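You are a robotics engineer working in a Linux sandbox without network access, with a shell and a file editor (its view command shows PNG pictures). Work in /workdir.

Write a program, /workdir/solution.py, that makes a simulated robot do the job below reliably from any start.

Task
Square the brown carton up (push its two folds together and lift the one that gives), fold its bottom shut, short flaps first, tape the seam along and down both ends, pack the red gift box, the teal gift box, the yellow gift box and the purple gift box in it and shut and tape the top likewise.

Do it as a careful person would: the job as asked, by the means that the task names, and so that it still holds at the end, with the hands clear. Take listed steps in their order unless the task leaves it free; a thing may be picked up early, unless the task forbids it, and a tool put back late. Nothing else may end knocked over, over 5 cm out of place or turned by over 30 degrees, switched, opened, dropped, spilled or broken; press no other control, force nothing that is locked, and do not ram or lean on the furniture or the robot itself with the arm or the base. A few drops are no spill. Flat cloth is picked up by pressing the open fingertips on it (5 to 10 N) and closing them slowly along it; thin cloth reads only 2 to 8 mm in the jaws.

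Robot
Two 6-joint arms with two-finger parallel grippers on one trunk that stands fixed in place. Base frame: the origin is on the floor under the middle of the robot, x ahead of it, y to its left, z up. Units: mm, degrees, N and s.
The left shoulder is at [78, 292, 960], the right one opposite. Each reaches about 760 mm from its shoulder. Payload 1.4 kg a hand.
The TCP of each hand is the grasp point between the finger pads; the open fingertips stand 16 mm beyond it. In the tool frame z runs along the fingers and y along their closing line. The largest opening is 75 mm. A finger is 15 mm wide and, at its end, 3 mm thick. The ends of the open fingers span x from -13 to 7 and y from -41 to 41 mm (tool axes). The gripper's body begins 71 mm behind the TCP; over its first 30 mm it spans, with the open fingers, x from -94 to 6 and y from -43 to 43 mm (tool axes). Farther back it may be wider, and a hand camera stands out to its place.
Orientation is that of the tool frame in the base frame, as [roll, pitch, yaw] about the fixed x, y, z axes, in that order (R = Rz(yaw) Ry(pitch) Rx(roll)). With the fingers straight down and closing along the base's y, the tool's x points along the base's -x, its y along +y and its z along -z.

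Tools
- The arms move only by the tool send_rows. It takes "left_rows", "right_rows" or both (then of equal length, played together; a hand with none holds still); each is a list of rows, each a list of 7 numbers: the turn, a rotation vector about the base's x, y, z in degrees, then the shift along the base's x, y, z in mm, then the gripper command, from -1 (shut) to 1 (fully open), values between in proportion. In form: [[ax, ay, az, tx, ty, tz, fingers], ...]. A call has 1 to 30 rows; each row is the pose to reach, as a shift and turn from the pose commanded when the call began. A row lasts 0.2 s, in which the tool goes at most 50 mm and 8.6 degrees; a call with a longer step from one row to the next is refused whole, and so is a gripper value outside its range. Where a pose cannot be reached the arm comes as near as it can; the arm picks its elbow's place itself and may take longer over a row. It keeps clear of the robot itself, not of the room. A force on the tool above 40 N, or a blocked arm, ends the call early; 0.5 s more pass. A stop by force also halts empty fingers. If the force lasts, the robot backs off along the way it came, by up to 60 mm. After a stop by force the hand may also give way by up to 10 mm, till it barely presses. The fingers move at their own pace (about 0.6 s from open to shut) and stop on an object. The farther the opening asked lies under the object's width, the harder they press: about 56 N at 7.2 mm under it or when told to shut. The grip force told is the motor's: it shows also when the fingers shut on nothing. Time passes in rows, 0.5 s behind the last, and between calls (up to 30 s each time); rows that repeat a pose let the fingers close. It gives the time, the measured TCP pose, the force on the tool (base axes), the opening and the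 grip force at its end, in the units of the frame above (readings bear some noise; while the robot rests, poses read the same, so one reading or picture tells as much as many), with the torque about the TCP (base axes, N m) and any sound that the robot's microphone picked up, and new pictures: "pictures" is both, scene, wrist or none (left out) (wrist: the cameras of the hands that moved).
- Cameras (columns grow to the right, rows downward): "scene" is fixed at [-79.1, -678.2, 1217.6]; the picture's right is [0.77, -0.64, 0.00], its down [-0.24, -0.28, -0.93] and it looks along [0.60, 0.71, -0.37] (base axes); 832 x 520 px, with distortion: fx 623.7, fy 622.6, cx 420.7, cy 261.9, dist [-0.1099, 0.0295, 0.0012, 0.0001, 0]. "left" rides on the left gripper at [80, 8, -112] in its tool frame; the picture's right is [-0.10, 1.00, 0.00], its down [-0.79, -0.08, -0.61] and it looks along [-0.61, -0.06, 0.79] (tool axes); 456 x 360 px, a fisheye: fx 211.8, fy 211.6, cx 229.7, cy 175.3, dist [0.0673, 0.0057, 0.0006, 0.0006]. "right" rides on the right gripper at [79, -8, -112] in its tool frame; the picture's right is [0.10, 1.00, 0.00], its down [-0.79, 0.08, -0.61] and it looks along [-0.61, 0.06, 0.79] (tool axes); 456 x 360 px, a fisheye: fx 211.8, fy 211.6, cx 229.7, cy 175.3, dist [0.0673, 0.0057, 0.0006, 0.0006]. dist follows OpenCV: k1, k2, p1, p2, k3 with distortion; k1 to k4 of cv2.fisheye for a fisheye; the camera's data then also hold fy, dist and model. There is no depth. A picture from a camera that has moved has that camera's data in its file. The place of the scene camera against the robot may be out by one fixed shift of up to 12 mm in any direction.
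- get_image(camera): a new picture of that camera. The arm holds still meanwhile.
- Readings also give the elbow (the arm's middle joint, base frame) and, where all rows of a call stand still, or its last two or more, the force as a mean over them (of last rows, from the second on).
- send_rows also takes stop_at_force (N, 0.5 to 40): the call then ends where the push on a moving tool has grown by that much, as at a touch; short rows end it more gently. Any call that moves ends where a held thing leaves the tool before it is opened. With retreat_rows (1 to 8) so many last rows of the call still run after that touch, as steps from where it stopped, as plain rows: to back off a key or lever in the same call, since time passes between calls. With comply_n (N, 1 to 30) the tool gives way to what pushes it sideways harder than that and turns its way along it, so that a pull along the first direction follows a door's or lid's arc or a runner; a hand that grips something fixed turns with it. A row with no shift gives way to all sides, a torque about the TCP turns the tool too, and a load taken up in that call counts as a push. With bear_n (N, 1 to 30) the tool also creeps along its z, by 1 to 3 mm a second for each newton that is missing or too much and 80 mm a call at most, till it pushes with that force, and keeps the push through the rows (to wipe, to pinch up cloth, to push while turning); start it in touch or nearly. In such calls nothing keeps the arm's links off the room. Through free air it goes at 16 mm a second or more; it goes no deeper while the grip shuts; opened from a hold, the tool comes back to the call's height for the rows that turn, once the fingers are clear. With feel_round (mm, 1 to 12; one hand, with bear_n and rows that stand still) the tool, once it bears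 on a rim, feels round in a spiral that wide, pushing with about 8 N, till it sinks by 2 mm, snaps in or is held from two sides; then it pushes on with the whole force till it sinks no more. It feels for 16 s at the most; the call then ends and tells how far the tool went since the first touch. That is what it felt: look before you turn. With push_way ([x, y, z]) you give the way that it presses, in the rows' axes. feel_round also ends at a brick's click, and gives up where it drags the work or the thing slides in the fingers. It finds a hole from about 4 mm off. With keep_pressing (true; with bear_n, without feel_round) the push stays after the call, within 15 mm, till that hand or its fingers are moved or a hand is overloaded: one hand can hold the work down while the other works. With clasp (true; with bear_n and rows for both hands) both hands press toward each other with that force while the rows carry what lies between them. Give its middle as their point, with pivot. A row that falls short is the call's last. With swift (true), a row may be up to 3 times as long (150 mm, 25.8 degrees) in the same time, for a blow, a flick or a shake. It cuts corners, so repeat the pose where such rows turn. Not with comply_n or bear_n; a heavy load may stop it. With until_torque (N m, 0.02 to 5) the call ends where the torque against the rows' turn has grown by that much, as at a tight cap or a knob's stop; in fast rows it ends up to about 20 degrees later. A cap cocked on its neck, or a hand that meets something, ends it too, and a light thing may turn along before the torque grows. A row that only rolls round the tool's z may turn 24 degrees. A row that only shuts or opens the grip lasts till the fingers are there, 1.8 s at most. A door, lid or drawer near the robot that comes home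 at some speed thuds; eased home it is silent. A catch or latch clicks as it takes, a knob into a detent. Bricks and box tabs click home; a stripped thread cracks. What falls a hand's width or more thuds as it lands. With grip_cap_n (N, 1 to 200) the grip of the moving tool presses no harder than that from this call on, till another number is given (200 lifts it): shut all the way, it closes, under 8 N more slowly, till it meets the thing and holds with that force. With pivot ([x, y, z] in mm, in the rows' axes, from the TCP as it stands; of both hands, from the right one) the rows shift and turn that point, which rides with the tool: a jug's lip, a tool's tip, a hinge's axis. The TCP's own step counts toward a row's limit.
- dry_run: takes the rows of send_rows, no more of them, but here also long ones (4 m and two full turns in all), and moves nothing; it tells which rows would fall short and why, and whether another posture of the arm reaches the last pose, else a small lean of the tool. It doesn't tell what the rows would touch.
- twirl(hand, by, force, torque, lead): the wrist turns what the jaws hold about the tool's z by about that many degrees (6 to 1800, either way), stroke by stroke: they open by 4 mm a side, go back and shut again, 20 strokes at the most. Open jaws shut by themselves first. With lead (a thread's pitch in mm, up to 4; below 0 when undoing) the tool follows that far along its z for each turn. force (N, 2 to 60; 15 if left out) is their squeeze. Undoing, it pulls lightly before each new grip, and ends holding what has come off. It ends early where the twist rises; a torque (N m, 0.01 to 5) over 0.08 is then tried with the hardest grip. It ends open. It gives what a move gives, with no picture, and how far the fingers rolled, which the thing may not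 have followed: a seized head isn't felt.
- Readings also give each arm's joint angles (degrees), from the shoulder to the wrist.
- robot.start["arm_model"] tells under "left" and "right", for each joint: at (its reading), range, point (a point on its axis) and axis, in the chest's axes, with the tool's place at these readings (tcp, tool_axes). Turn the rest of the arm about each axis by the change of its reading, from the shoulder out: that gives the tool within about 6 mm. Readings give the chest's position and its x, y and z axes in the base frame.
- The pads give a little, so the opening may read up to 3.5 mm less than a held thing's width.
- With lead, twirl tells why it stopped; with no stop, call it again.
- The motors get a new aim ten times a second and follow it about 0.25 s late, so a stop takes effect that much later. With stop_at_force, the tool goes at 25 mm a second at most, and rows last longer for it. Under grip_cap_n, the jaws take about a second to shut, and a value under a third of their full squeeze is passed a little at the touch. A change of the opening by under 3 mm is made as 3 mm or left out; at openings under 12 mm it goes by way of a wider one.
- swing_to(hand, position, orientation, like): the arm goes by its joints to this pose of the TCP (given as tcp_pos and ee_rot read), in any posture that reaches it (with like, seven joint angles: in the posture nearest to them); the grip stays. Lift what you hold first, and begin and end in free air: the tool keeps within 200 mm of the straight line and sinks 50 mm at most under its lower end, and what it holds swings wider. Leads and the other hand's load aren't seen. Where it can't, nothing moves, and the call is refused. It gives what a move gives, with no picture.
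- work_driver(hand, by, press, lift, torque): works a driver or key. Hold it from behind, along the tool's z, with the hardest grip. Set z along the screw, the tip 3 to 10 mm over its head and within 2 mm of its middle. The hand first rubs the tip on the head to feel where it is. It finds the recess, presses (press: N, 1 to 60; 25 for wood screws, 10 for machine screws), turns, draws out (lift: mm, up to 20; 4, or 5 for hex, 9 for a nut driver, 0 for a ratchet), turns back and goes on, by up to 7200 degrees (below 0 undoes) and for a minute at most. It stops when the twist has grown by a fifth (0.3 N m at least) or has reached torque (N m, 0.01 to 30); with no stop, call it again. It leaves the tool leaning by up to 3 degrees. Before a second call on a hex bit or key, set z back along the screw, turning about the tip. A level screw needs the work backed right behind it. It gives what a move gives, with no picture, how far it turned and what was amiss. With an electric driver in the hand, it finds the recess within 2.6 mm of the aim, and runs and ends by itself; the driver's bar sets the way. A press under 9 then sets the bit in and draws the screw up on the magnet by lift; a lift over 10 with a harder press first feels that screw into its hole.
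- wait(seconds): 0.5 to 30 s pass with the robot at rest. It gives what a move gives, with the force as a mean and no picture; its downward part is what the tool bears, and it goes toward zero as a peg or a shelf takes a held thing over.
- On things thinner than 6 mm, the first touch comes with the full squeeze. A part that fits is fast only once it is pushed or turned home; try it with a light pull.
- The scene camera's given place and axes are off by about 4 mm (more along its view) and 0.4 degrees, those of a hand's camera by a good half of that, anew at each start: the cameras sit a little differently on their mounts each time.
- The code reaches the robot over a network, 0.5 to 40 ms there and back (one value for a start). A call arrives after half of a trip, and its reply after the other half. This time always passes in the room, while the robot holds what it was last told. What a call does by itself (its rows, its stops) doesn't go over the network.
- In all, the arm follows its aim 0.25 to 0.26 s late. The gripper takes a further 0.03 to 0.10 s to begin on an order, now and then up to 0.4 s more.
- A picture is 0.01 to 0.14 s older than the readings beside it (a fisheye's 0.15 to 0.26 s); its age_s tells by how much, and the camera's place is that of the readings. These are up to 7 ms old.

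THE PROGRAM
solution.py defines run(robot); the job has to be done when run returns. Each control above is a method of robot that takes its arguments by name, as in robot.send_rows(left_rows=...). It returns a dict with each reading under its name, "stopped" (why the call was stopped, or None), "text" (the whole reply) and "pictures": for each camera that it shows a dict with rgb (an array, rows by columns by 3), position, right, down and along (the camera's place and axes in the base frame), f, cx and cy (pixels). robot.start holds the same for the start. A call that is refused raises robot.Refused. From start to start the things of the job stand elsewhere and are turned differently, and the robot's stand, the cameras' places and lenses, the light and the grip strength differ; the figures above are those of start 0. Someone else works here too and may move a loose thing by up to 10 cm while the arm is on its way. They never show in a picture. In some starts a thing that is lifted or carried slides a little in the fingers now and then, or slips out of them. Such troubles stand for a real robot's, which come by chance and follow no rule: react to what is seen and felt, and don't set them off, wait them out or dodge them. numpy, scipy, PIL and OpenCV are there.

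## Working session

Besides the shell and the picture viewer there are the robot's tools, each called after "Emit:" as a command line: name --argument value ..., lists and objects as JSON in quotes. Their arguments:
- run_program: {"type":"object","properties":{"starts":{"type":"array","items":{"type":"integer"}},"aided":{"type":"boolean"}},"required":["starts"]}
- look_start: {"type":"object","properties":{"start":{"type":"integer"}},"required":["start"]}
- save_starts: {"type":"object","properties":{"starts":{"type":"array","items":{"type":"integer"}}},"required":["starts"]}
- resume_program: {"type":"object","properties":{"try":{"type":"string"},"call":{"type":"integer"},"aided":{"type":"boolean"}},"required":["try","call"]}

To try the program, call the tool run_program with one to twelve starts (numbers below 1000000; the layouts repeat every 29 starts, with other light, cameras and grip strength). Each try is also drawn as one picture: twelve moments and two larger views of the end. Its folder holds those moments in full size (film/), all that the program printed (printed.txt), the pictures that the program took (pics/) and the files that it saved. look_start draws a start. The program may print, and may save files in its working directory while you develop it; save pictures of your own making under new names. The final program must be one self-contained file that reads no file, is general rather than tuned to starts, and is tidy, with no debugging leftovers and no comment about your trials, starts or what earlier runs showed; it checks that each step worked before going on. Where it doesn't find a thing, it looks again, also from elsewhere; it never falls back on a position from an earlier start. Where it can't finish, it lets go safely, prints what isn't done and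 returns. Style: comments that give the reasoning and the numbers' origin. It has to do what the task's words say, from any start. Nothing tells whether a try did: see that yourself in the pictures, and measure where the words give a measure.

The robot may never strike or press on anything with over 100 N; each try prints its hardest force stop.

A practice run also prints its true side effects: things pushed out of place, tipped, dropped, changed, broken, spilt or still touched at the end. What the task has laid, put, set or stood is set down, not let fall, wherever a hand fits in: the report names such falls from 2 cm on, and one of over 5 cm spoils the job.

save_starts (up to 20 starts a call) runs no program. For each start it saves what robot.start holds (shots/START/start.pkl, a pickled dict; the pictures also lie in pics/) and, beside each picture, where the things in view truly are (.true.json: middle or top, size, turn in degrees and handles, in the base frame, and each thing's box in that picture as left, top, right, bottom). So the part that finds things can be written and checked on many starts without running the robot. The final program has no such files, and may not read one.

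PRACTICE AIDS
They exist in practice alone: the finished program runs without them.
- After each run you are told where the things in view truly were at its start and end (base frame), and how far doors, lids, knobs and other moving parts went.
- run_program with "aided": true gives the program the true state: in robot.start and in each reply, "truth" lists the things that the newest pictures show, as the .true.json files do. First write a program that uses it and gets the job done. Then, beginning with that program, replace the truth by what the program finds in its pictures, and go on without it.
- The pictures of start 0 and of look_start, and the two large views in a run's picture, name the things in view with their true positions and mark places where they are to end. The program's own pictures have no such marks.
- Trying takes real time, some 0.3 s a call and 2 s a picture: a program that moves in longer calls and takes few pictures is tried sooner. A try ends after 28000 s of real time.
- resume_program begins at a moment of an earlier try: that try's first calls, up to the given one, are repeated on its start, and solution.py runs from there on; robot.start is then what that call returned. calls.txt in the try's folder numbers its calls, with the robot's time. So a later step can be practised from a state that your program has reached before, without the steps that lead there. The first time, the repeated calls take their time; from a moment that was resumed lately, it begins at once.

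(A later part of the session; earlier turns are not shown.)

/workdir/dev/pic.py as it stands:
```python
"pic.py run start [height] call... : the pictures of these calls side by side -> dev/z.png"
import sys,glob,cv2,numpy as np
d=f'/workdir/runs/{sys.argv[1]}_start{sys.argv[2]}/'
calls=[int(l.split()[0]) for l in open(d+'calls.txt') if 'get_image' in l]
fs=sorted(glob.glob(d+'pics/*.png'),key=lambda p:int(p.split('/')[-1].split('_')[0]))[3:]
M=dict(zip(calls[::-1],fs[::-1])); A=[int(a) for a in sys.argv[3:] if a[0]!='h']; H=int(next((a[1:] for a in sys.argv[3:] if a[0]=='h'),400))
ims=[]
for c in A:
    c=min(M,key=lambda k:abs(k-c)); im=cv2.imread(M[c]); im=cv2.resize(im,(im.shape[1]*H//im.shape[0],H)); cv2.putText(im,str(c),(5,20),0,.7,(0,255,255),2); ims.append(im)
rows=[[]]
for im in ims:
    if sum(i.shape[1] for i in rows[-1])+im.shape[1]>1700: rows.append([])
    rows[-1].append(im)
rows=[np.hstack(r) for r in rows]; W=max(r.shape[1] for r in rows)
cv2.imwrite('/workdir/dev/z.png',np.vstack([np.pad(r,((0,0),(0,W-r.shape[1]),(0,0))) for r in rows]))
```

```bash
cd /workdir && sed -n 420,760p src/f_steps.py | grep -v "# DEV$"
```

```text
        for start, end in ((0, 30), (30, free), (free, 90)):
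            arms.go({"right": [way(t) for t in np.linspace(start, end, 6)[1:]]}, pace=14)
        done = way(90)._replace(at=between(way(90).at, flap_frame(goal, 1, u, 0)[0], 0.6), opening=44)
        arms.go({"right": done}, dwell=3)
        arms.relax()
        arms.go({"right": done._replace(at=done.at + 55 * Z)})
        self.box = goal

    def pull_square(self):
        """Pinch both long flaps and pull the corners past square, since the creases spring back."""
        arms, box = self.arms, self.box
        goal = self.berth.but(corner=90)
        widest = 135 if box.corner < 85 else 100  # 135 is as far as the creases go; square already, it is only moved

        def state(f, corner):
            return box.but(centre=between(box.centre, goal.centre, f), U=yawed(between(box.yaw, goal.yaw, f))[:, 0], corner=corner)

        def ranking(h, u):
            sign, stops = -SIDE[h], []
            for b, up, opening in ((box, 0, 36), (box, 48, 36), (state(1, widest), 0, 4), (goal, 0, 30), (goal, 45, 30)):
                stops.append(Stop(flap_frame(b, sign, u, 0)[0] + up * Z, b.axes @ box.axes.T,
                                  self.around() + b.blocks((1, LONG, sign)), [b.panel(LONG, sign, 0)], opening))
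            return arms[h].rank(stops, lambda G: (G[..., 2] @ box.U) ** 2 * 4 + (70 - abs(u)) / 15,
                                flap_frame(box, sign, u, 0)[1] @ PINCHES, ZERO, want=10)

        chosen, along = choose_both(arms, **{h: merged({s * u: ranking(h, s * u) for u in (40, 55, 70)}) for h, s in SIDE.items()})

        def ways(b, up=0, opening=None, pull=0):
            at = {h: flap_frame(b, -SIDE[h], along[h], 0)[0] for h in SIDE}
            line = unit(at["right"] - at["left"])
            return {h: Way(at[h] + up * Z, b.axes @ box.axes.T @ chosen[h], opening, SIDE[h] * pull * line, ZERO) for h in SIDE}

        self.approach(**ways(box, 48, 40))
        arms.settle(ways(box, 44))
        arms.go(ways(box), pace=10, learn=0.5)
        self.maybe = [box, goal]
        arms.grip(ways(box), *ON_FLAP)
        corners = np.linspace(box.corner, widest, 9)
        arms.go(together([ways(state(min(k / 4, 1), c), pull=min(k, 3)) for k, c in enumerate(corners)]), pace=12)
        arms.go(ways(state(1, widest), pull=6))
        arms.wait(10)
        arms.go(together([ways(state(1, c)) for c in np.linspace(widest, 90, 5)]), pace=15, learn=0.7)
        arms.go(ways(goal))
        arms.go(ways(goal, opening=30), dwell=3)
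        arms.relax()
        arms.go(ways(goal, 48))
        self.box = goal

    # -------- folding

    def fold_short(self, folds):
        """Push both short flaps in with the fingertips, to {hand: angle}.

        Pushed from both ends at once, the light carton stays where it is. Without a bottom it would
        fold flat between two points, so the left hand is open and holds its wall's direction."""
        arms, box = self.arms, self.box
        opening = {"left": 0 if box.sealed else 66, "right": 0}
        abreast = np.array([frame(box.U * cosd(pitch) - Z * sind(pitch), -Z) for pitch in range(36, 70, 2)])
        among = {"left": ORIENTATIONS if box.sealed else abreast, "right": ORIENTATIONS}
        variants = {"left": [(0, 0)], "right": [(n, tilt) for n in (-12, 0) for tilt in (0, 14, 28)]}  # (n, the hand's first tilt)

        def place(h, variant, share, out):
            """The left hand steepens as its flap dips; the right one, which starts at the end of its reach, rights itself."""
            n, tilt = variants[h][int(variant)]
            hinge, outward, normal = box.flap(SHORT, SIDE[h], share * folds[h])
            T = turn(box.N * max(share * folds[h] - 100, 0) / 2 if h == "left" else box.U * tilt * (1 - share))
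            return hinge + PUSH_AT * outward + out * normal + n * box.N, T, normal

        def ranking(h, variant):
            s, others = SIDE[h], self.around() + box.blocks((1, SHORT, -1), (1, SHORT, 1))
            stops = [Stop(*place(h, variant, share, out)[:2], others, [box.panel(SHORT, s, share * folds[h])])
                     for share, out in ((0, 36), (0.3, 4), (0.55, 30), (0.7, 4), (1.02, 4))]
            slant = -Z - s * box.U * (1.1 if h == "left" else 0.3)
            return arms[h].rank(stops, lambda G: angle(G[..., 2], slant) ** 2 / 200 + np.abs(variants[h][variant]).sum() / 8,
                                among[h], opening=opening[h], keep=500, want=14)

        chosen, variant = choose_both(arms, **{h: merged({k: ranking(h, k) for k in range(len(variants[h]))}) for h in SIDE})

        def ways(share, out=4, effort=dict.fromkeys(SIDE, 0)):
            places = {h: place(h, variant[h], share, out) for h in SIDE}
            return {h: Way(p, T @ chosen[h], opening[h], -normal * effort[h] * min(share * 8, 1)) for h, (p, T, normal) in places.items()}

        def reached(h):
            hinge, outward, normal = box.flap(SHORT, SIDE[h], 70)
            return (74 + heading((arms.at(h) - hinge) @ np.array([outward, -normal]).T)) / folds[h]

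        # The aim is never far ahead of the flaps: else the tips would slide down to the hinges.
        self.approach(**ways(0, 36))
        self.maybe = [box.but(flaps=(left, right, 0, 0)) for left in (0, 50) for right in (0, 50)]
        arms.go(ways(0, 24), learn=0.8)
        aim, done, effort = 0, 0, dict.fromkeys(SIDE, CREASE / PUSH_AT)
        while done < 0.975:
            last, aim = aim, min(max(done + 0.18, aim), 1)
            arms.go(together([ways(f, effort=effort) for f in np.linspace(last, aim, 3)]), pace=11, learn=0.6,
                    free={h: place(h, variant[h], aim, 0)[2] for h in SIDE}, slack=22)
            effort = {h: effort[h] + np.clip(0.1 * folds[h] * (aim - reached(h)), -1, 1.5) for h in SIDE}
            done = min(map(reached, SIDE))
            if max(effort.values()) > 13:
                raise Trouble("a short flap is stuck")
        arms.wait(9)  # a crease keeps more of its bend when it is held
        arms.relax()
        arms.go(together([ways(share, out) for share, out in ((0.8, 4), (0.6, 10), (0.45, 36))]))
        self.box = box.but(flaps=(*[SPRUNG * folds[h] + 2 for h in SIDE], 0, 0))

    def pinching_end(self, sign):
        """Chooses the left hand's pinch on a long flap's end; returns a function for its ways, and how far it can fold."""
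        box, first = self.box, self.box.flaps[SIDES.index((LONG, sign))]
        plate = Block(PLATE.centre, PLATE.axes, 2 * PLATE.half - 30)  # dry_run lets the wrist come nearer to it than to the other arm
        beside = [b for b in self.around() if b is not PLATE] + [plate, box.panel(LONG, -sign, box.flaps[SIDES.index((LONG, -sign))])]
        others = beside + box.blocks((1, LONG, sign))

        def place(fold, out):
            """The hand comes aslant from above, since its camera hangs low over the plate."""
            return flap_frame(box, sign, END_AT[0] - out, fold, END_AT[1] + 0.45 * out)

        def ranking(most):
            moments = ((first, 55, 40), (first, 0, 40), (25, 0, 4), (SPRUNG * most, 0, 26),
                       (SPRUNG * most, 45, 26), (most - 12, 0, 4), (most, 0, 4))
            stops = [Stop(*place(fold, out), beside if fold > 55 else others, others, opening) for fold, out, opening in moments]
            return self.arms["left"].rank(stops, lambda G: (G[..., 2, 2] + 0.3) ** 2 * 20 + (FOLDED[0] - most) / 2, END_PINCHES, ZERO)

        best = merged({most: ranking(most) for most in FOLDED})
        if best.room[0] < -3:
            raise Trouble("the left hand finds no room at the flap's end")

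        def way(fold=first, out=0, opening=None, press=0):
            p, F = place(fold, out)
            return Way(p, F @ best.R[0], opening, -press * Z, ZERO)

        return way, best.variant[0]

    def roll_in(self, sign, way, most, midway=None):
        """Pinch a long flap's left end and roll it in; midway() is called when it keeps the short flaps down.

        A push on the flap would slide the light carton: so the hand bends the crease by turning,
        and presses only down, which keeps the carton from tipping."""
        arms, box, k = self.arms, self.box, SIDES.index((LONG, sign))
        folded = lambda fold: box.but(flaps=(90, 90, *box.flaps[2:k], fold, *box.flaps[k + 1:]))
        arms.settle({"left": way(out=40)})
        arms.go({"left": way()}, pace=10, learn=0.6)
        self.maybe += [box, folded(25)]
        arms.grip({"left": way()}, ON_FLAP[0], 200)
        for folds in (box.flaps[k], 20, LOCKING), np.linspace(LOCKING, most, 5):
            arms.go({"left": [way(max(fold, box.flaps[k]), press=5) for fold in folds]}, pace=8)
            if norm(arms.at("left") - arms.way["left"].at) > 20:
                raise Trouble("a long flap is stuck")
            midway = midway and midway()
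        arms.wait(9)
        arms.go({"left": [way(fold) for fold in np.linspace(most, SPRUNG * most, 4)]}, pace=10)
        arms.go({"left": way(SPRUNG * most, opening=26)}, dwell=3)
        arms.go({"left": way(SPRUNG * most, out=45)})
        self.box = folded(SPRUNG * most)

    def fold_long(self, sign):
        way, most = self.pinching_end(sign)
        self.travel(right=ASIDE["right"])
        self.approach(left=way(out=55, opening=40))
        self.roll_in(sign, way, most)

    def fold_bottom_short(self):
        """Bent in by 145 degrees, the short flaps spring back to level."""
        self.fold_short({"left": 145, "right": 145})

    def fold_top(self):
        """The gifts stop the left flap just past level, so the right hand holds it down until the far flap is over it."""
        if self.box.flaps[0] < 45 or self.box.flaps[1] < 75:
            self.fold_short({"left": 97, "right": 145})
        arms, box, (pinch, most) = self.arms, self.box, self.pinching_end(1)
        passing = arms.along("left", [pinch(0, opening=40), pinch(LOCKING, opening=4)])
        others, swept = self.around() + box.blocks((1, SHORT, -1)), [box.panel(LONG, 1, LOCKING * f) for f in (0.4, 0.7, 1)]

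        def place(n, fold, out):
            hinge, outward, normal = box.flap(SHORT, -1, fold)
            return hinge + PUSH_AT * outward + out * normal + n * box.N, normal

        def ranking(n):
            stops = [Stop(place(n, fold, out)[0], blocks=others + swept * (fold > 90), near=[box.panel(SHORT, -1, fold)])
                     for fold, out in ((55, 30), (55, 4), (99, 4), (99, 45))]
            return arms["right"].rank(stops, lambda G: angle(G[..., 2], -Z) ** 2 / 200, other=passing, want=18)

        best = merged({n: ranking(n) for n in (-24, -12, 0)})

        def hold(fold, out=2, effort=0):
            p, normal = place(best.variant[0], fold, out)
            return Way(p, best.R[0], 0, -effort * normal)

        def let_off():
            arms.relax("right")
            arms.go({"right": [hold(90), hold(90, 90)]})
            arms.travel({"right": ASIDE["right"]}, self.around() + [box.hull(FLAP)])

        self.maybe += [box]
        self.approach(right=hold(box.flaps[0], 30), left=pinch(out=55, opening=40))
        arms.go({"right": hold(box.flaps[0], 18)}, learn=0.8)
        arms.go({"right": [hold(between(box.flaps[0], 94, f), effort=5 * f) for f in (0, 0.3, 0.6, 1)]},
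                pace=8, learn=0.6, free={"right": Z})
        if box.local(arms.at("right"))[2] > 12:
            raise Trouble("a short flap is stuck")
        self.roll_in(1, pinch, most, let_off)

    # -------- taping

    def grip_gun(self, grip):
        """Returns the gun's place."""
        arms, way = self.arms, on_gun(self.eyes.places["gun"], grip)
        self.travel(right=way._replace(at=way.at + 75 * Z, opening=52), left=ASIDE["left"])
        way = on_gun(self.eyes.close_look("right", "gun", self.box), grip)
        arms.settle({"right": way._replace(at=way.at + 45 * Z)})
        place = self.eyes.close_look("right", "gun", self.box)
        way, self.home = on_gun(place, grip), self.home or place
        arms.settle({"right": way}, pace=12)
        arms.grip({"right": way}, *ON_HANDLE)
        return place

    def leave_gun(self, place, grip):
        arms, way = self.arms, on_gun(place, grip)
        arms.held["right"], self.eyes.places["gun"] = NOTHING, place
        self.carried.pop("right", None)
        arms.go({"right": way._replace(at=way.at - 3 * Z)}, pace=4)
        arms.go({"right": way._replace(opening=52)}, dwell=3)
        arms.relax()
        arms.go({"right": way._replace(at=way.at + 70 * Z)})

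    def slide_gun(self, goal):
        """Slide and turn the lying gun on its board. A grip that rolls it is a last resort, at the end of the arm's reach."""
        path = lambda start: [Place(between(start.foot, goal.foot, f), between(start.yaw, goal.yaw, f)) for f in np.linspace(0, 1, 7)]
        margin = lambda grip: min(self.gun_margin(place, gun_grip(*grip)) for place in path(self.eyes.places["gun"]))
        grips = product((-1, 1), range(0, 33, 8), (0, -7, 7, -14, 14))  # side, lean, roll
        grip = gun_grip(*min(grips, key=lambda g: shortfall(margin(g), 12) + 8 * abs(g[2])))
        self.arms.go({"right": [on_gun(place, grip)._replace(force=2.5 * Z) for place in path(self.grip_gun(grip))]}, pace=9)
        self.leave_gun(goal, grip)

    def return_gun(self):
        if self.home and "gun" in self.eyes.places:
            self.slide_gun(self.home)

    def gun_margin(self, place, grip=WORKING_GRIP):
        """How far from its limits the arm is, on the gun and over it."""
        way = on_gun(place, grip)
        return min(self.arms.solve("right", way._replace(at=way.at + z * Z))[1] for z in (0, 75))

    def gun_station(self):
        """Where the gun must lie for the working grip, which the last joint can't turn to as the gun is found."""
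        gun = self.home or self.eyes.places["gun"]
        options = [(back, Place(gun.foot - back * yawed(gun.yaw)[:, 0], yaw)) for back in range(0, 141, 20) for yaw in range(10, 81, 3)]
        return min(options, key=lambda o: shortfall(self.gun_margin(o[1]), 9) + o[0] / 20 + o[1].yaw / 10)[1]

    def hold_gun(self, place, grip):
        p, R = grip
        balls = np.c_[(GUN_BALLS[:, :3] - p) @ R, GUN_BALLS[:, 3]]
        self.arms.held["right"] = Held(self.arms.width("right"), balls, (GUN_CENTRE - p) @ R, GUN_WEIGHT)
        self.carried["right"] = "gun", place, grip

    def gun_has_slid(self):
        """Whether the roller is off its place in the working grip by more than the picture may err (12 mm) and the arm makes up for.

        If so, the new grip is noted."""
        grip = self.eyes.gun_in_hand(WORKING_GRIP)
        slid = grip is not None and norm(grip[0] @ grip[1] - WORKING_GRIP[0] @ WORKING_GRIP[1]) > 20
        if slid:
            self.hold_gun(self.carried["right"][1], grip)
        return slid

    def take_gun(self):
        if self.gun_margin(self.eyes.places["gun"]) < 3:
            self.slide_gun(self.gun_station())
            self.look()
        way = on_gun(self.grip_gun(WORKING_GRIP), WORKING_GRIP)
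        self.hold_gun(self.eyes.places.pop("gun"), WORKING_GRIP)
        self.arms.go({"right": [way._replace(at=way.at + z * Z) for z in (15, 75)]}, pace=10)

    def put_gun(self):
        arms = self.arms
        for _ in range(2):  # level in the hand, it may turn under its weight on the way
            self.gun_has_slid()
            _, place, grip = self.carried["right"]
            way = on_gun(place, grip)
            self.travel(pace=26, right=way._replace(at=way.at + 75 * Z))
        arms.go({"right": way._replace(at=way.at + 25 * Z)}, learn=0.8)
        arms.go({"right": way._replace(at=way.at + 8 * Z)}, pace=8, learn=0.8)
        arms.go({"right": way}, pace=4)
        self.leave_gun(place, grip)

    def gun(self, u, a, tilt, force=ZERO):
        """The gun with its roller on the seam's line, its handle leaning by `tilt` to the left."""
        U, (grip_at, grip) = self.box.U, WORKING_GRIP
        axes = np.array([U * sind(tilt) - Z * cosd(tilt), Z * sind(tilt) + U * cosd(tilt), -self.box.N]).T
        return Way(self.box.point(u, 0, a), axes @ grip, None, force, -grip_at @ grip)

    def far_lean(self):
        """The gun's tilt on the left wall: under 45 degrees the blade cuts, and too far over the hand meets the robot's plate."""
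        room = lambda tilt: clearance(self.arms.body("right", self.arms.solve("right", self.gun(-ON_WALL - 5, -52, tilt))[0]), ROOM)
        return max([tilt for tilt in range(52, 63, 2) if room(tilt) > 0] + [52])

    def round_edge(self):
        """The gun's ways round the top's left edge. It leans farther there, so that the hand passes under the left elbow."""
        U, lean = self.box.U, self.far_lean()
        return [self.gun(u, a, lean + more, -pull * U - push * Z)
                for u, a, more, pull, push in ((-105, ON_TOP, 10, 1, 5), (-ON_WALL, ON_TOP - 6, 13, 1, 2.5), (-ON_WALL - 10, -10, 7, 0, 1))]

    def line_up(self):
        """The gun may have turned in the fingers, and beside the seam it lays no tape."""
        arms, (grip_at, grip) = self.arms, WORKING_GRIP
        p, R = arms.pose("right")
        axes = R @ grip.T
        offset = self.eyes.band_offset(p - axes @ grip_at, axes, self.box)
        if abs(offset) > 12:  # 4 degrees: the roller would bear on one end
            raise Trouble("the gun has slid in the fingers")
        arms.nudge["right"] = arms.nudge["right"] + 0.8 * offset * axes[:, 2]

    def follow(self, sign):
        """The roller on an end wall shows how far the carton has slid."""
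        slid = self.box.local(self.arms.at("right"))[0] - sign * ON_WALL
        self.box = self.box.but(centre=self.box.centre + self.box.U * slid)

    def tape_on(self):
        """Roll the gun up the right wall and along the seam; returns the sounds from the seam."""
        arms, U, gun = self.arms, self.box.U, self.gun

        # The left hand's two fingertips hold the two long flaps down, and the carton against the
        # roller. The steeper the hand, the harder it can press and the better its pads grip.
        def hold(a, opening, force=ZERO, pitch=None):
            return Way(self.box.point(-50, 0, a), frame(U * cosd(pitch or steepest) - Z * sind(pitch or steepest), -U), opening, force)

        steepest = max([p for p in range(40, 86, 3) if all(arms.solve("left", hold(a, 0, pitch=p))[1] > 9 for a in (0, 75))] + [40])
```

```bash
cd /workdir && sed -n 761,1054p src/f_steps.py | grep -v "# DEV$"
```

```text
        self.travel(pace=26, right=gun(ON_WALL + 40, -20, -3))
        if self.gun_has_slid():
            raise Trouble("the gun has slid in the fingers")
        self.approach(left=hold(75, 75))
        self.line_up()
        self.maybe = [self.box, self.box.but(flaps=(90,) * 4)]
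        arms.settle({"left": hold(58, 75), "right": gun(ON_WALL + 18, -40, -3)})
        arms.go({"left": [hold(38, 70, -4 * Z), hold(24, 58, -9 * Z), hold(10, 50, -11 * Z)]},  # the jaws follow the flaps' edges
                pace=8, learn=0.5, free={"left": Z}, slack=26)
        pressing, both = hold(6, 50, -17 * Z), {"left": Z, "right": U}
        arms.go({"left": pressing, "right": gun(ON_WALL, -40, -3, -U)}, pace=6, learn=0.6, free=both, slack=26)

        # The tape sticks from 2 N on, and the joints' friction may take 4 N. The left hand bears part of that push.
        self.tied = True
        arms.listen()
        arms.go({"left": pressing._replace(force=pressing.force + 2.5 * U), "right": gun(ON_WALL, -40, -3, -6.5 * U)},
                pace=6, learn=0.6, free=both, slack=26)
        arms.go({"right": gun(ON_WALL, -18, -3, 1.5 * Z - 6.5 * U)}, pace=6, learn=0.4, free={"right": U})
        self.follow(1)
        if "rip" not in arms.listen():
            self.tied = False
            raise Trouble("the tape doesn't stick")

        # Pressed down before it is well over the edge, the roller would roll back.
        arms.go({"right": [gun(ON_WALL, -2, -3, 1.5 * Z - 6 * U), gun(ON_WALL - 4, ON_TOP + 2, 0, Z - 1.5 * U),
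                           gun(ON_WALL - 26, ON_TOP + 3, 0, -U)]}, pace=6)
        arms.go({"right": [gun(ON_WALL - 28, ON_TOP, 0, -U - 7 * Z), gun(70, ON_TOP, 0, -U - 9 * Z)]}, pace=7, learn=0.6, free={"right": Z})
        arms.go({"right": gun(45, ON_TOP, 0, -U - 9 * Z)}, pace=7, learn=0.6, free={"right": Z})

        # The tape holds the flaps now. The left hand makes way, and presses beside the seam.
        lean = self.far_lean()
        along = [gun(u, ON_TOP, tilt, -U - 7 * Z) for u, tilt in ((5, 12), (-35, 26), (-65, 40), (-90, lean))]
        down = [*self.round_edge(), gun(-ON_WALL, -50, lean, 6 * U), gun(-ON_WALL - 8, -50, 24, 3 * U), gun(-ON_WALL - 25, -45, 40)]
        stops = [Stop(self.box.point(*PRESS_AT, a), blocks=self.around(), near=[self.box.hull()], force=-push * Z)
                 for a, push in ((6, 13), (45, 0))]  # MAX_LAG leaves 13 N of the 15 that are asked for
        best = arms["left"].rank(stops, lambda G: (angle(G[..., 2], -Z) - 40) ** 2 / 300, ORIENTATIONS[ORIENTATIONS[:, 2, 0] < 0],
                                 other=arms.along("right", along + down), want=15, keep=1500)
        press = lambda a, force=ZERO: Way(self.box.point(*PRESS_AT, a), best.R[0], 0, force)
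        arms.relax("left")
        arms.go({"left": [pressing._replace(at=arms.at("left"), force=ZERO), hold(60, 50)]})
        self.travel(left=press(50))
        arms.go({"left": press(20)}, learn=0.8)
        arms.go({"left": [press(6, -2 * Z), press(6, -15 * Z)]}, pace=9)
        for way in along:
            arms.go({"right": way}, pace=8, learn=0.6, free={"right": Z}, slack=22)
        return arms.listen()

    def tape_off(self):
        """Roll down the left wall; returns the sounds of that."""
        arms, U, gun, pressing, lean = self.arms, self.box.U, self.gun, self.arms.way["left"], self.far_lean()
        arms.nudge["right"] = arms.nudge["right"] + Z * (arms.way["right"].at - arms.at("right"))[2]  # the roller is known to be on the top
        lighter = pressing._replace(force=-10 * Z)  # then the left elbow is aimed higher
        arms.go({"left": [lighter, lighter, pressing], "right": self.round_edge()}, pace=7)
        touching = gun(-ON_WALL, -12, lean, 2.5 * U - Z)  # higher, it would roll back over the edge
        arms.go({"right": touching}, pace=6, learn=0.6, free={"right": U})
        self.follow(-1)
        arms.listen()
        arms.go({"left": pressing._replace(force=pressing.force - 2.5 * U), "right": gun(-ON_WALL, -14, lean, 6 * U - Z)},
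                pace=6, learn=0.5, free={"left": Z, "right": U}, slack=26)
        for a in (-32, -50):
            arms.go({"right": gun(-ON_WALL, a, lean, 6 * U - Z)}, pace=6, learn=0.5, free={"right": U})
        return arms.listen()

    def cut(self):
        """At the foot of the left wall, the gun is raised till its blade cuts the tape."""
        arms, gun, left = self.arms, self.gun, self.arms.way["left"]._replace(force=ZERO)
        for out, a, tilt, push in ((3, -50, 36, 4), (8, -50, 24, 3), (8, -62, 24, 3), (14, -66, 12, 2)):
            arms.go({"right": gun(-ON_WALL - out, a, tilt, push * self.box.U)}, pace=9)
            if "snap" in arms.listen():
                break
        else:
            raise Trouble("the tape isn't cut")
        self.tied = False
        arms.relax()
        arms.go({"left": [left, left._replace(at=left.at + 14 * Z)], "right": [gun(-ON_WALL - 25, -45, 40), gun(-ON_WALL - 40, -30, 45)]})
        self.box = self.box.but(flaps=(90,) * 4)
        self.travel(pace=26, left=ASIDE["left"], right=gun(ON_WALL, 80, 0))

    def tape(self):
        """Tape that is laid rips off the roll: the seam counts as taped if each stretch was heard, and it doesn't look bare."""
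        self.take_gun()
        sounds = self.tape_on(), self.tape_off()
        self.cut()
        self.put_gun()
        self.look()
        if all("rip" in heard for heard in sounds) and min(self.box.flaps) > 75 and not self.eyes.seam_is_bare(self.box):
            self.strips += 1

    # -------- turning over

    def clasp(self, state, stages):
        """The shut fingertips clasp the carton by its end walls and take it through the stages.

        state(t) gives the point between the fingertips, the hands' turn, and the carton."""
        arms, first, last = self.arms, stages[0], stages[-1]

        def ranking(h):
            s, stops = SIDE[h], []
            for t, out in ((first, 30), *((t, 3) for t in stages), (last, 30)):
                axle, T, carton = state(t)
                stops.append(Stop(axle + s * carton.U * (113.5 + out), T, self.around() + carton.blocks()))
            return arms[h].rank(stops, lambda G: (angle(G[..., 2], -s * self.box.U) - 45) ** 2 / 100, want=12)

        chosen, _ = choose_both(arms, **{h: ranking(h) for h in SIDE})

        def ways(t, out=3, push=4.5, up=0):
            axle, T, carton = state(t)
            return {h: Way(axle + s * carton.U * (113.5 + out) + up * Z, T @ chosen[h], 0, -s * carton.U * push) for h, s in SIDE.items()}

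        self.approach(**ways(first, 40, 0, 15))
        arms.settle(ways(first, 20, 0))
        arms.go(ways(first, push=1), pace=5, learn=0.5, free={h: self.box.U for h in SIDE})
        arms.go(ways(first), pace=4, dwell=2)
        for a, b in zip(stages, stages[1:]):
            arms.go(together([ways(t) for t in np.linspace(a, b, 6)[1:]]), pace=9)
        arms.relax()
        arms.go(together([ways(last, push=0), ways(last, 30, 0)]), pace=8)

    def move_back(self):
        """Slide the standing carton to its place. Clasped near the robot's side, it is in reach even if it has turned away."""
        box = self.box

        def state(f):
            spin = yawed(f * (self.berth.yaw - box.yaw))
            carton = box.but(centre=between(box.centre, self.berth.centre, f), U=spin @ box.U)
            return carton.point(0, -50, -30), spin, carton

        self.moves += 1
        self.clasp(state, (0, 0.5, 1))
        self.box = state(1)[2]

    def tip_over(self):
        """Lay the carton on its far wall, so that its open end faces the robot.

        It is clasped nearer to the robot than its weight: then the weight turns it the same way as
        the hands do. Past `turned` it pivots on its far edge."""
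        box, yaw, turned = self.box, -76.0, 55
        ahead = yawed(yaw)[:, 1]
        goal = Carton.lying(*(self.spot(227 + 30, 180, yaw, (455, -150)) + 37 * ahead[:2]), yaw, sealed=True)
        half, tall = 78.5, HALF_HEIGHT[LONG] + FLAP

        def state(t):
            f = ease(t / turned)
            spin = yawed(f * (yaw - box.yaw))
            U = spin @ box.U
            edge = between(box.centre + half * box.N - tall * Z, goal.centre + tall * goal.A - half * Z, f)
            axes = turn(-U * t) @ spin @ box.axes
            centre = edge + axes @ [0, -half, tall] + Z * np.interp(t, (0, 15, turned - 8, turned + 12, 90), (0, 8, 12, 0, -3))
            return centre + axes @ [0, -40, 13], turn(-U * min(t, turned)) @ spin, box.but(centre=centre, U=U, A=axes[:, 2])

        self.maybe = [box, goal, Carton.standing(*goal.centre[:2], yaw, sealed=True)]
        self.clasp(state, (0, 28, turned, 90))
        self.box = goal

    # -------- packing

    def beside(self, name):
        """Everything but this gift."""
        return ROOM + self.eyes.blocks(name) + self.box.blocks()

    def pick(self, h, name, grip):
        arms, eyes = self.arms, self.eyes
        self.travel(**{h: on_gift(gift_pose(eyes.places[name], 70), grip, 75), OTHER[h]: ASIDE[OTHER[h]]})
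        arms.settle({h: on_gift(gift_pose(eyes.close_look(h, name, self.box), 42), grip)})
        gift = eyes.close_look(h, name, self.box)
        arms.settle({h: on_gift(gift_pose(gift), grip)}, pace=12)
        arms.grip({h: on_gift(gift_pose(gift), grip)}, *ON_GIFT)
        arms.held[h] = Held(arms.width(h), np.c_[(GIFT_BALLS[:, :3] - GIFT_GRIP * Z) @ grip, GIFT_BALLS[:, 3]])
        self.carried[h] = name, eyes.places.pop(name), grip
        arms.go({h: [on_gift(gift_pose(gift, up), grip) for up in (12, OVER_GIFTS)]})

    def release(self, h, way, opening):
        """Aimed a little low, the gift is sure to stand when the jaws open."""
        arms = self.arms
        arms.go({h: way._replace(at=way.at - 3 * Z)}, pace=5)
        arms.held[h] = NOTHING
        del self.carried[h]
        arms.go({h: arms.way[h]._replace(opening=opening)}, dwell=3)

    def set_down(self, h, goal, grip):
        arms, name = self.arms, self.carried[h][0]
        self.travel(pace=30, **{h: on_gift(gift_pose(goal, OVER_GIFTS), grip)})
        arms.go({h: on_gift(gift_pose(goal, 18), grip)}, learn=0.85)
        self.release(h, on_gift(gift_pose(goal), grip), 75)
        self.eyes.places[name] = goal
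        arms.go({h: on_gift(gift_pose(goal, 60), grip)})

    def hand_over(self, name, hands, leans):
        """The best way for one of these hands to stand a gift where the right hand can take it at one of the leans.

        Returns (cost, hand, the gift's place, its new place, grip)."""
        arms, eyes, gift, blocks = self.arms, self.eyes, self.eyes.places[name], self.beside(name)
        x, y = (v.ravel() for v in np.meshgrid(np.arange(eyes.edge + 36, 620, 14.0), np.arange(-380, 220, 14.0)))
        feet, board = np.c_[x, y, np.full_like(x, TABLE)], eyes.boards["gift"]
        on_board = np.abs((feet - board.centre) @ board.axes)[:, :2].max(1) < board.half[0] - 30
        feet[on_board, 2] = ON_BOARD
        room = clearance(dots(feet + 5 * Z)[:, None], [b for b in eyes.blocks(name) if b is not board] + [self.box.hull()])
        feet = feet[(room > 52) & (on_board | (clearance(dots(feet + 5 * Z)[:, None], [board]) > 44))]
        turns = lambda lean: yawed(np.arange(0, 360, 15)) @ DOWN @ about(1, -lean)

        def costs(h, lean):
            """For each foot and each turn of the hand."""
            (q, low), (_, high) = (arms[h].inverse(feet[:, None] + (GIFT_GRIP + up) * Z, turns(lean)) for up in (0, OVER_GIFTS))
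            cost = shortfall(np.minimum(low, high), 14) / 4
            near = cost < 40
            cost[near] += shortfall(clearance(arms[h].body(q[near], 75)[:, TIPS:], blocks), 14) / 4
            return cost + 1000 * ~near

        # The gift is square, so the second hand may take it a quarter turn or more from the first.
        then = np.tile(np.min([costs("right", lean) for lean in leans], 0).reshape(-1, 4, 6).min(1), 4)
        then += norm(feet - gift.foot)[:, None] / 100
        options = [(np.inf,)]
        # A gift on its side is taken aslant by one of its ends, and comes upright as the hand leans the other way.
        for h, end in product(hands, (0, 180) if gift.tipped else (0,)):
            start = gift._replace(yaw=gift.yaw + end)
            poses = [gift_pose(start, up) for up in (0, OVER_GIFTS)]
            grips = gift_grips(arms[h], poses, blocks, leans=ASLANT if gift.tipped else LEANS[::2])
            for lean, k in zip(*np.unique(grips.variant, return_index=True)):
                if grips.cost[k] < 60:
                    total = grips.cost[k] + costs(h, lean) + then
                    i, j = np.unravel_index(total.argmin(), total.shape)
                    options.append((total[i, j], h, start, Place(feet[i], heading(turns(lean)[j] @ grips.R[k][0])), grips.R[k]))
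        best = min(options, key=lambda o: o[0])
        return best

    def pack(self, name):
        """Only the right hand reaches into the carton. A gift that it can't take as it must hold it there is first stood elsewhere."""
        arms, gift, slot = self.arms, self.eyes.places[name], SLOTS[len(self.filled)]
        path = slot_path(self.box, slot)
        packed = [Block(self.box.point(u, n, -54), self.box.axes, GIFT) for u, n, _ in self.filled.values()]
        into = gift_grips(arms["right"], path, self.beside(name) + packed, 66)
        pick = gift_grips(arms["right"], [gift_pose(gift, up) for up in (0, OVER_GIFTS)], self.beside(name))
        total = into.cost[:, None] - into.cost[0] + pick.cost + 1e6 * (gift.tipped + (into.variant[:, None] != pick.variant))
        i, j = np.unravel_index(total.argmin(), total.shape)
        if total[i, j] > 12:
            cost, *move = self.hand_over(name, SIDE, into.variant[:1])
            if min(cost, total[i, j]) > 35:  # then the left hand brings it just into the right hand's reach
                cost, *move = min((cost, *move), self.hand_over(name, ["left"], (24, 36, 48)), key=lambda o: o[0])
            if min(cost, total[i, j]) > 90:
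                raise Trouble(f"the {name} gift box can't be brought to the carton")
            if cost + 12 < total[i, j]:
                h, self.eyes.places[name], goal, grip = move
                self.pick(h, name, grip)
                return self.set_down(h, goal, grip)
        grip = into.R[i]
        self.pick("right", name, pick.R[j])
        ways = [on_gift(pose, grip) for pose in path]
        self.approach(pace=30, right=ways[0])
        arms.settle({"right": ways[0]})
        arms.go({"right": ways[1:3]}, learn=0.85)
        arms.go({"right": ways[3]}, pace=10, learn=0.6)
        arms.go({"right": ways[4]._replace(at=ways[4].at + 6 * Z)}, pace=10, learn=0.6)
        self.release("right", ways[4], 66)
        self.filled[name] = slot
        arms.go({"right": [ways[3], ways[1]]})
        if self.eyes.slot_is_empty("right", name, path[4][0] + GIFT[2] * Z, self.box):
            del self.filled[name]
            self.eyes.places[name] = Place(np.array([*self.box.centre[:2], TABLE]), 0)
            self.eyes.missing.add(name)


def run(robot):
    job, tries = Job(robot), Counter()
    try:
        job.box = job.eyes.survey()
        while steps := job.to_do():
            what, how = steps[0]
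            tries[what] += 1
            if tries[what] > TRIES:
                raise Trouble(f"{TRIES} tries to {what} have failed")
            print(what)
            job.attempt(how)
        print("Done.")
    except Exception as trouble:  # whatever it is, the hands must not be left pressing or holding
        print("Giving up:", trouble)
        if job.box:
            job.give_up()
        print("Not done:", "; ".join(what for what, _ in job.to_do()) if job.box else "the whole job")
```

```bash
cd /workdir && python3 dev/pic.py 102 292 h330 203 204 205 207 210 223 224 225 227 228 229 231 233 235
```

```text
(no output)
```

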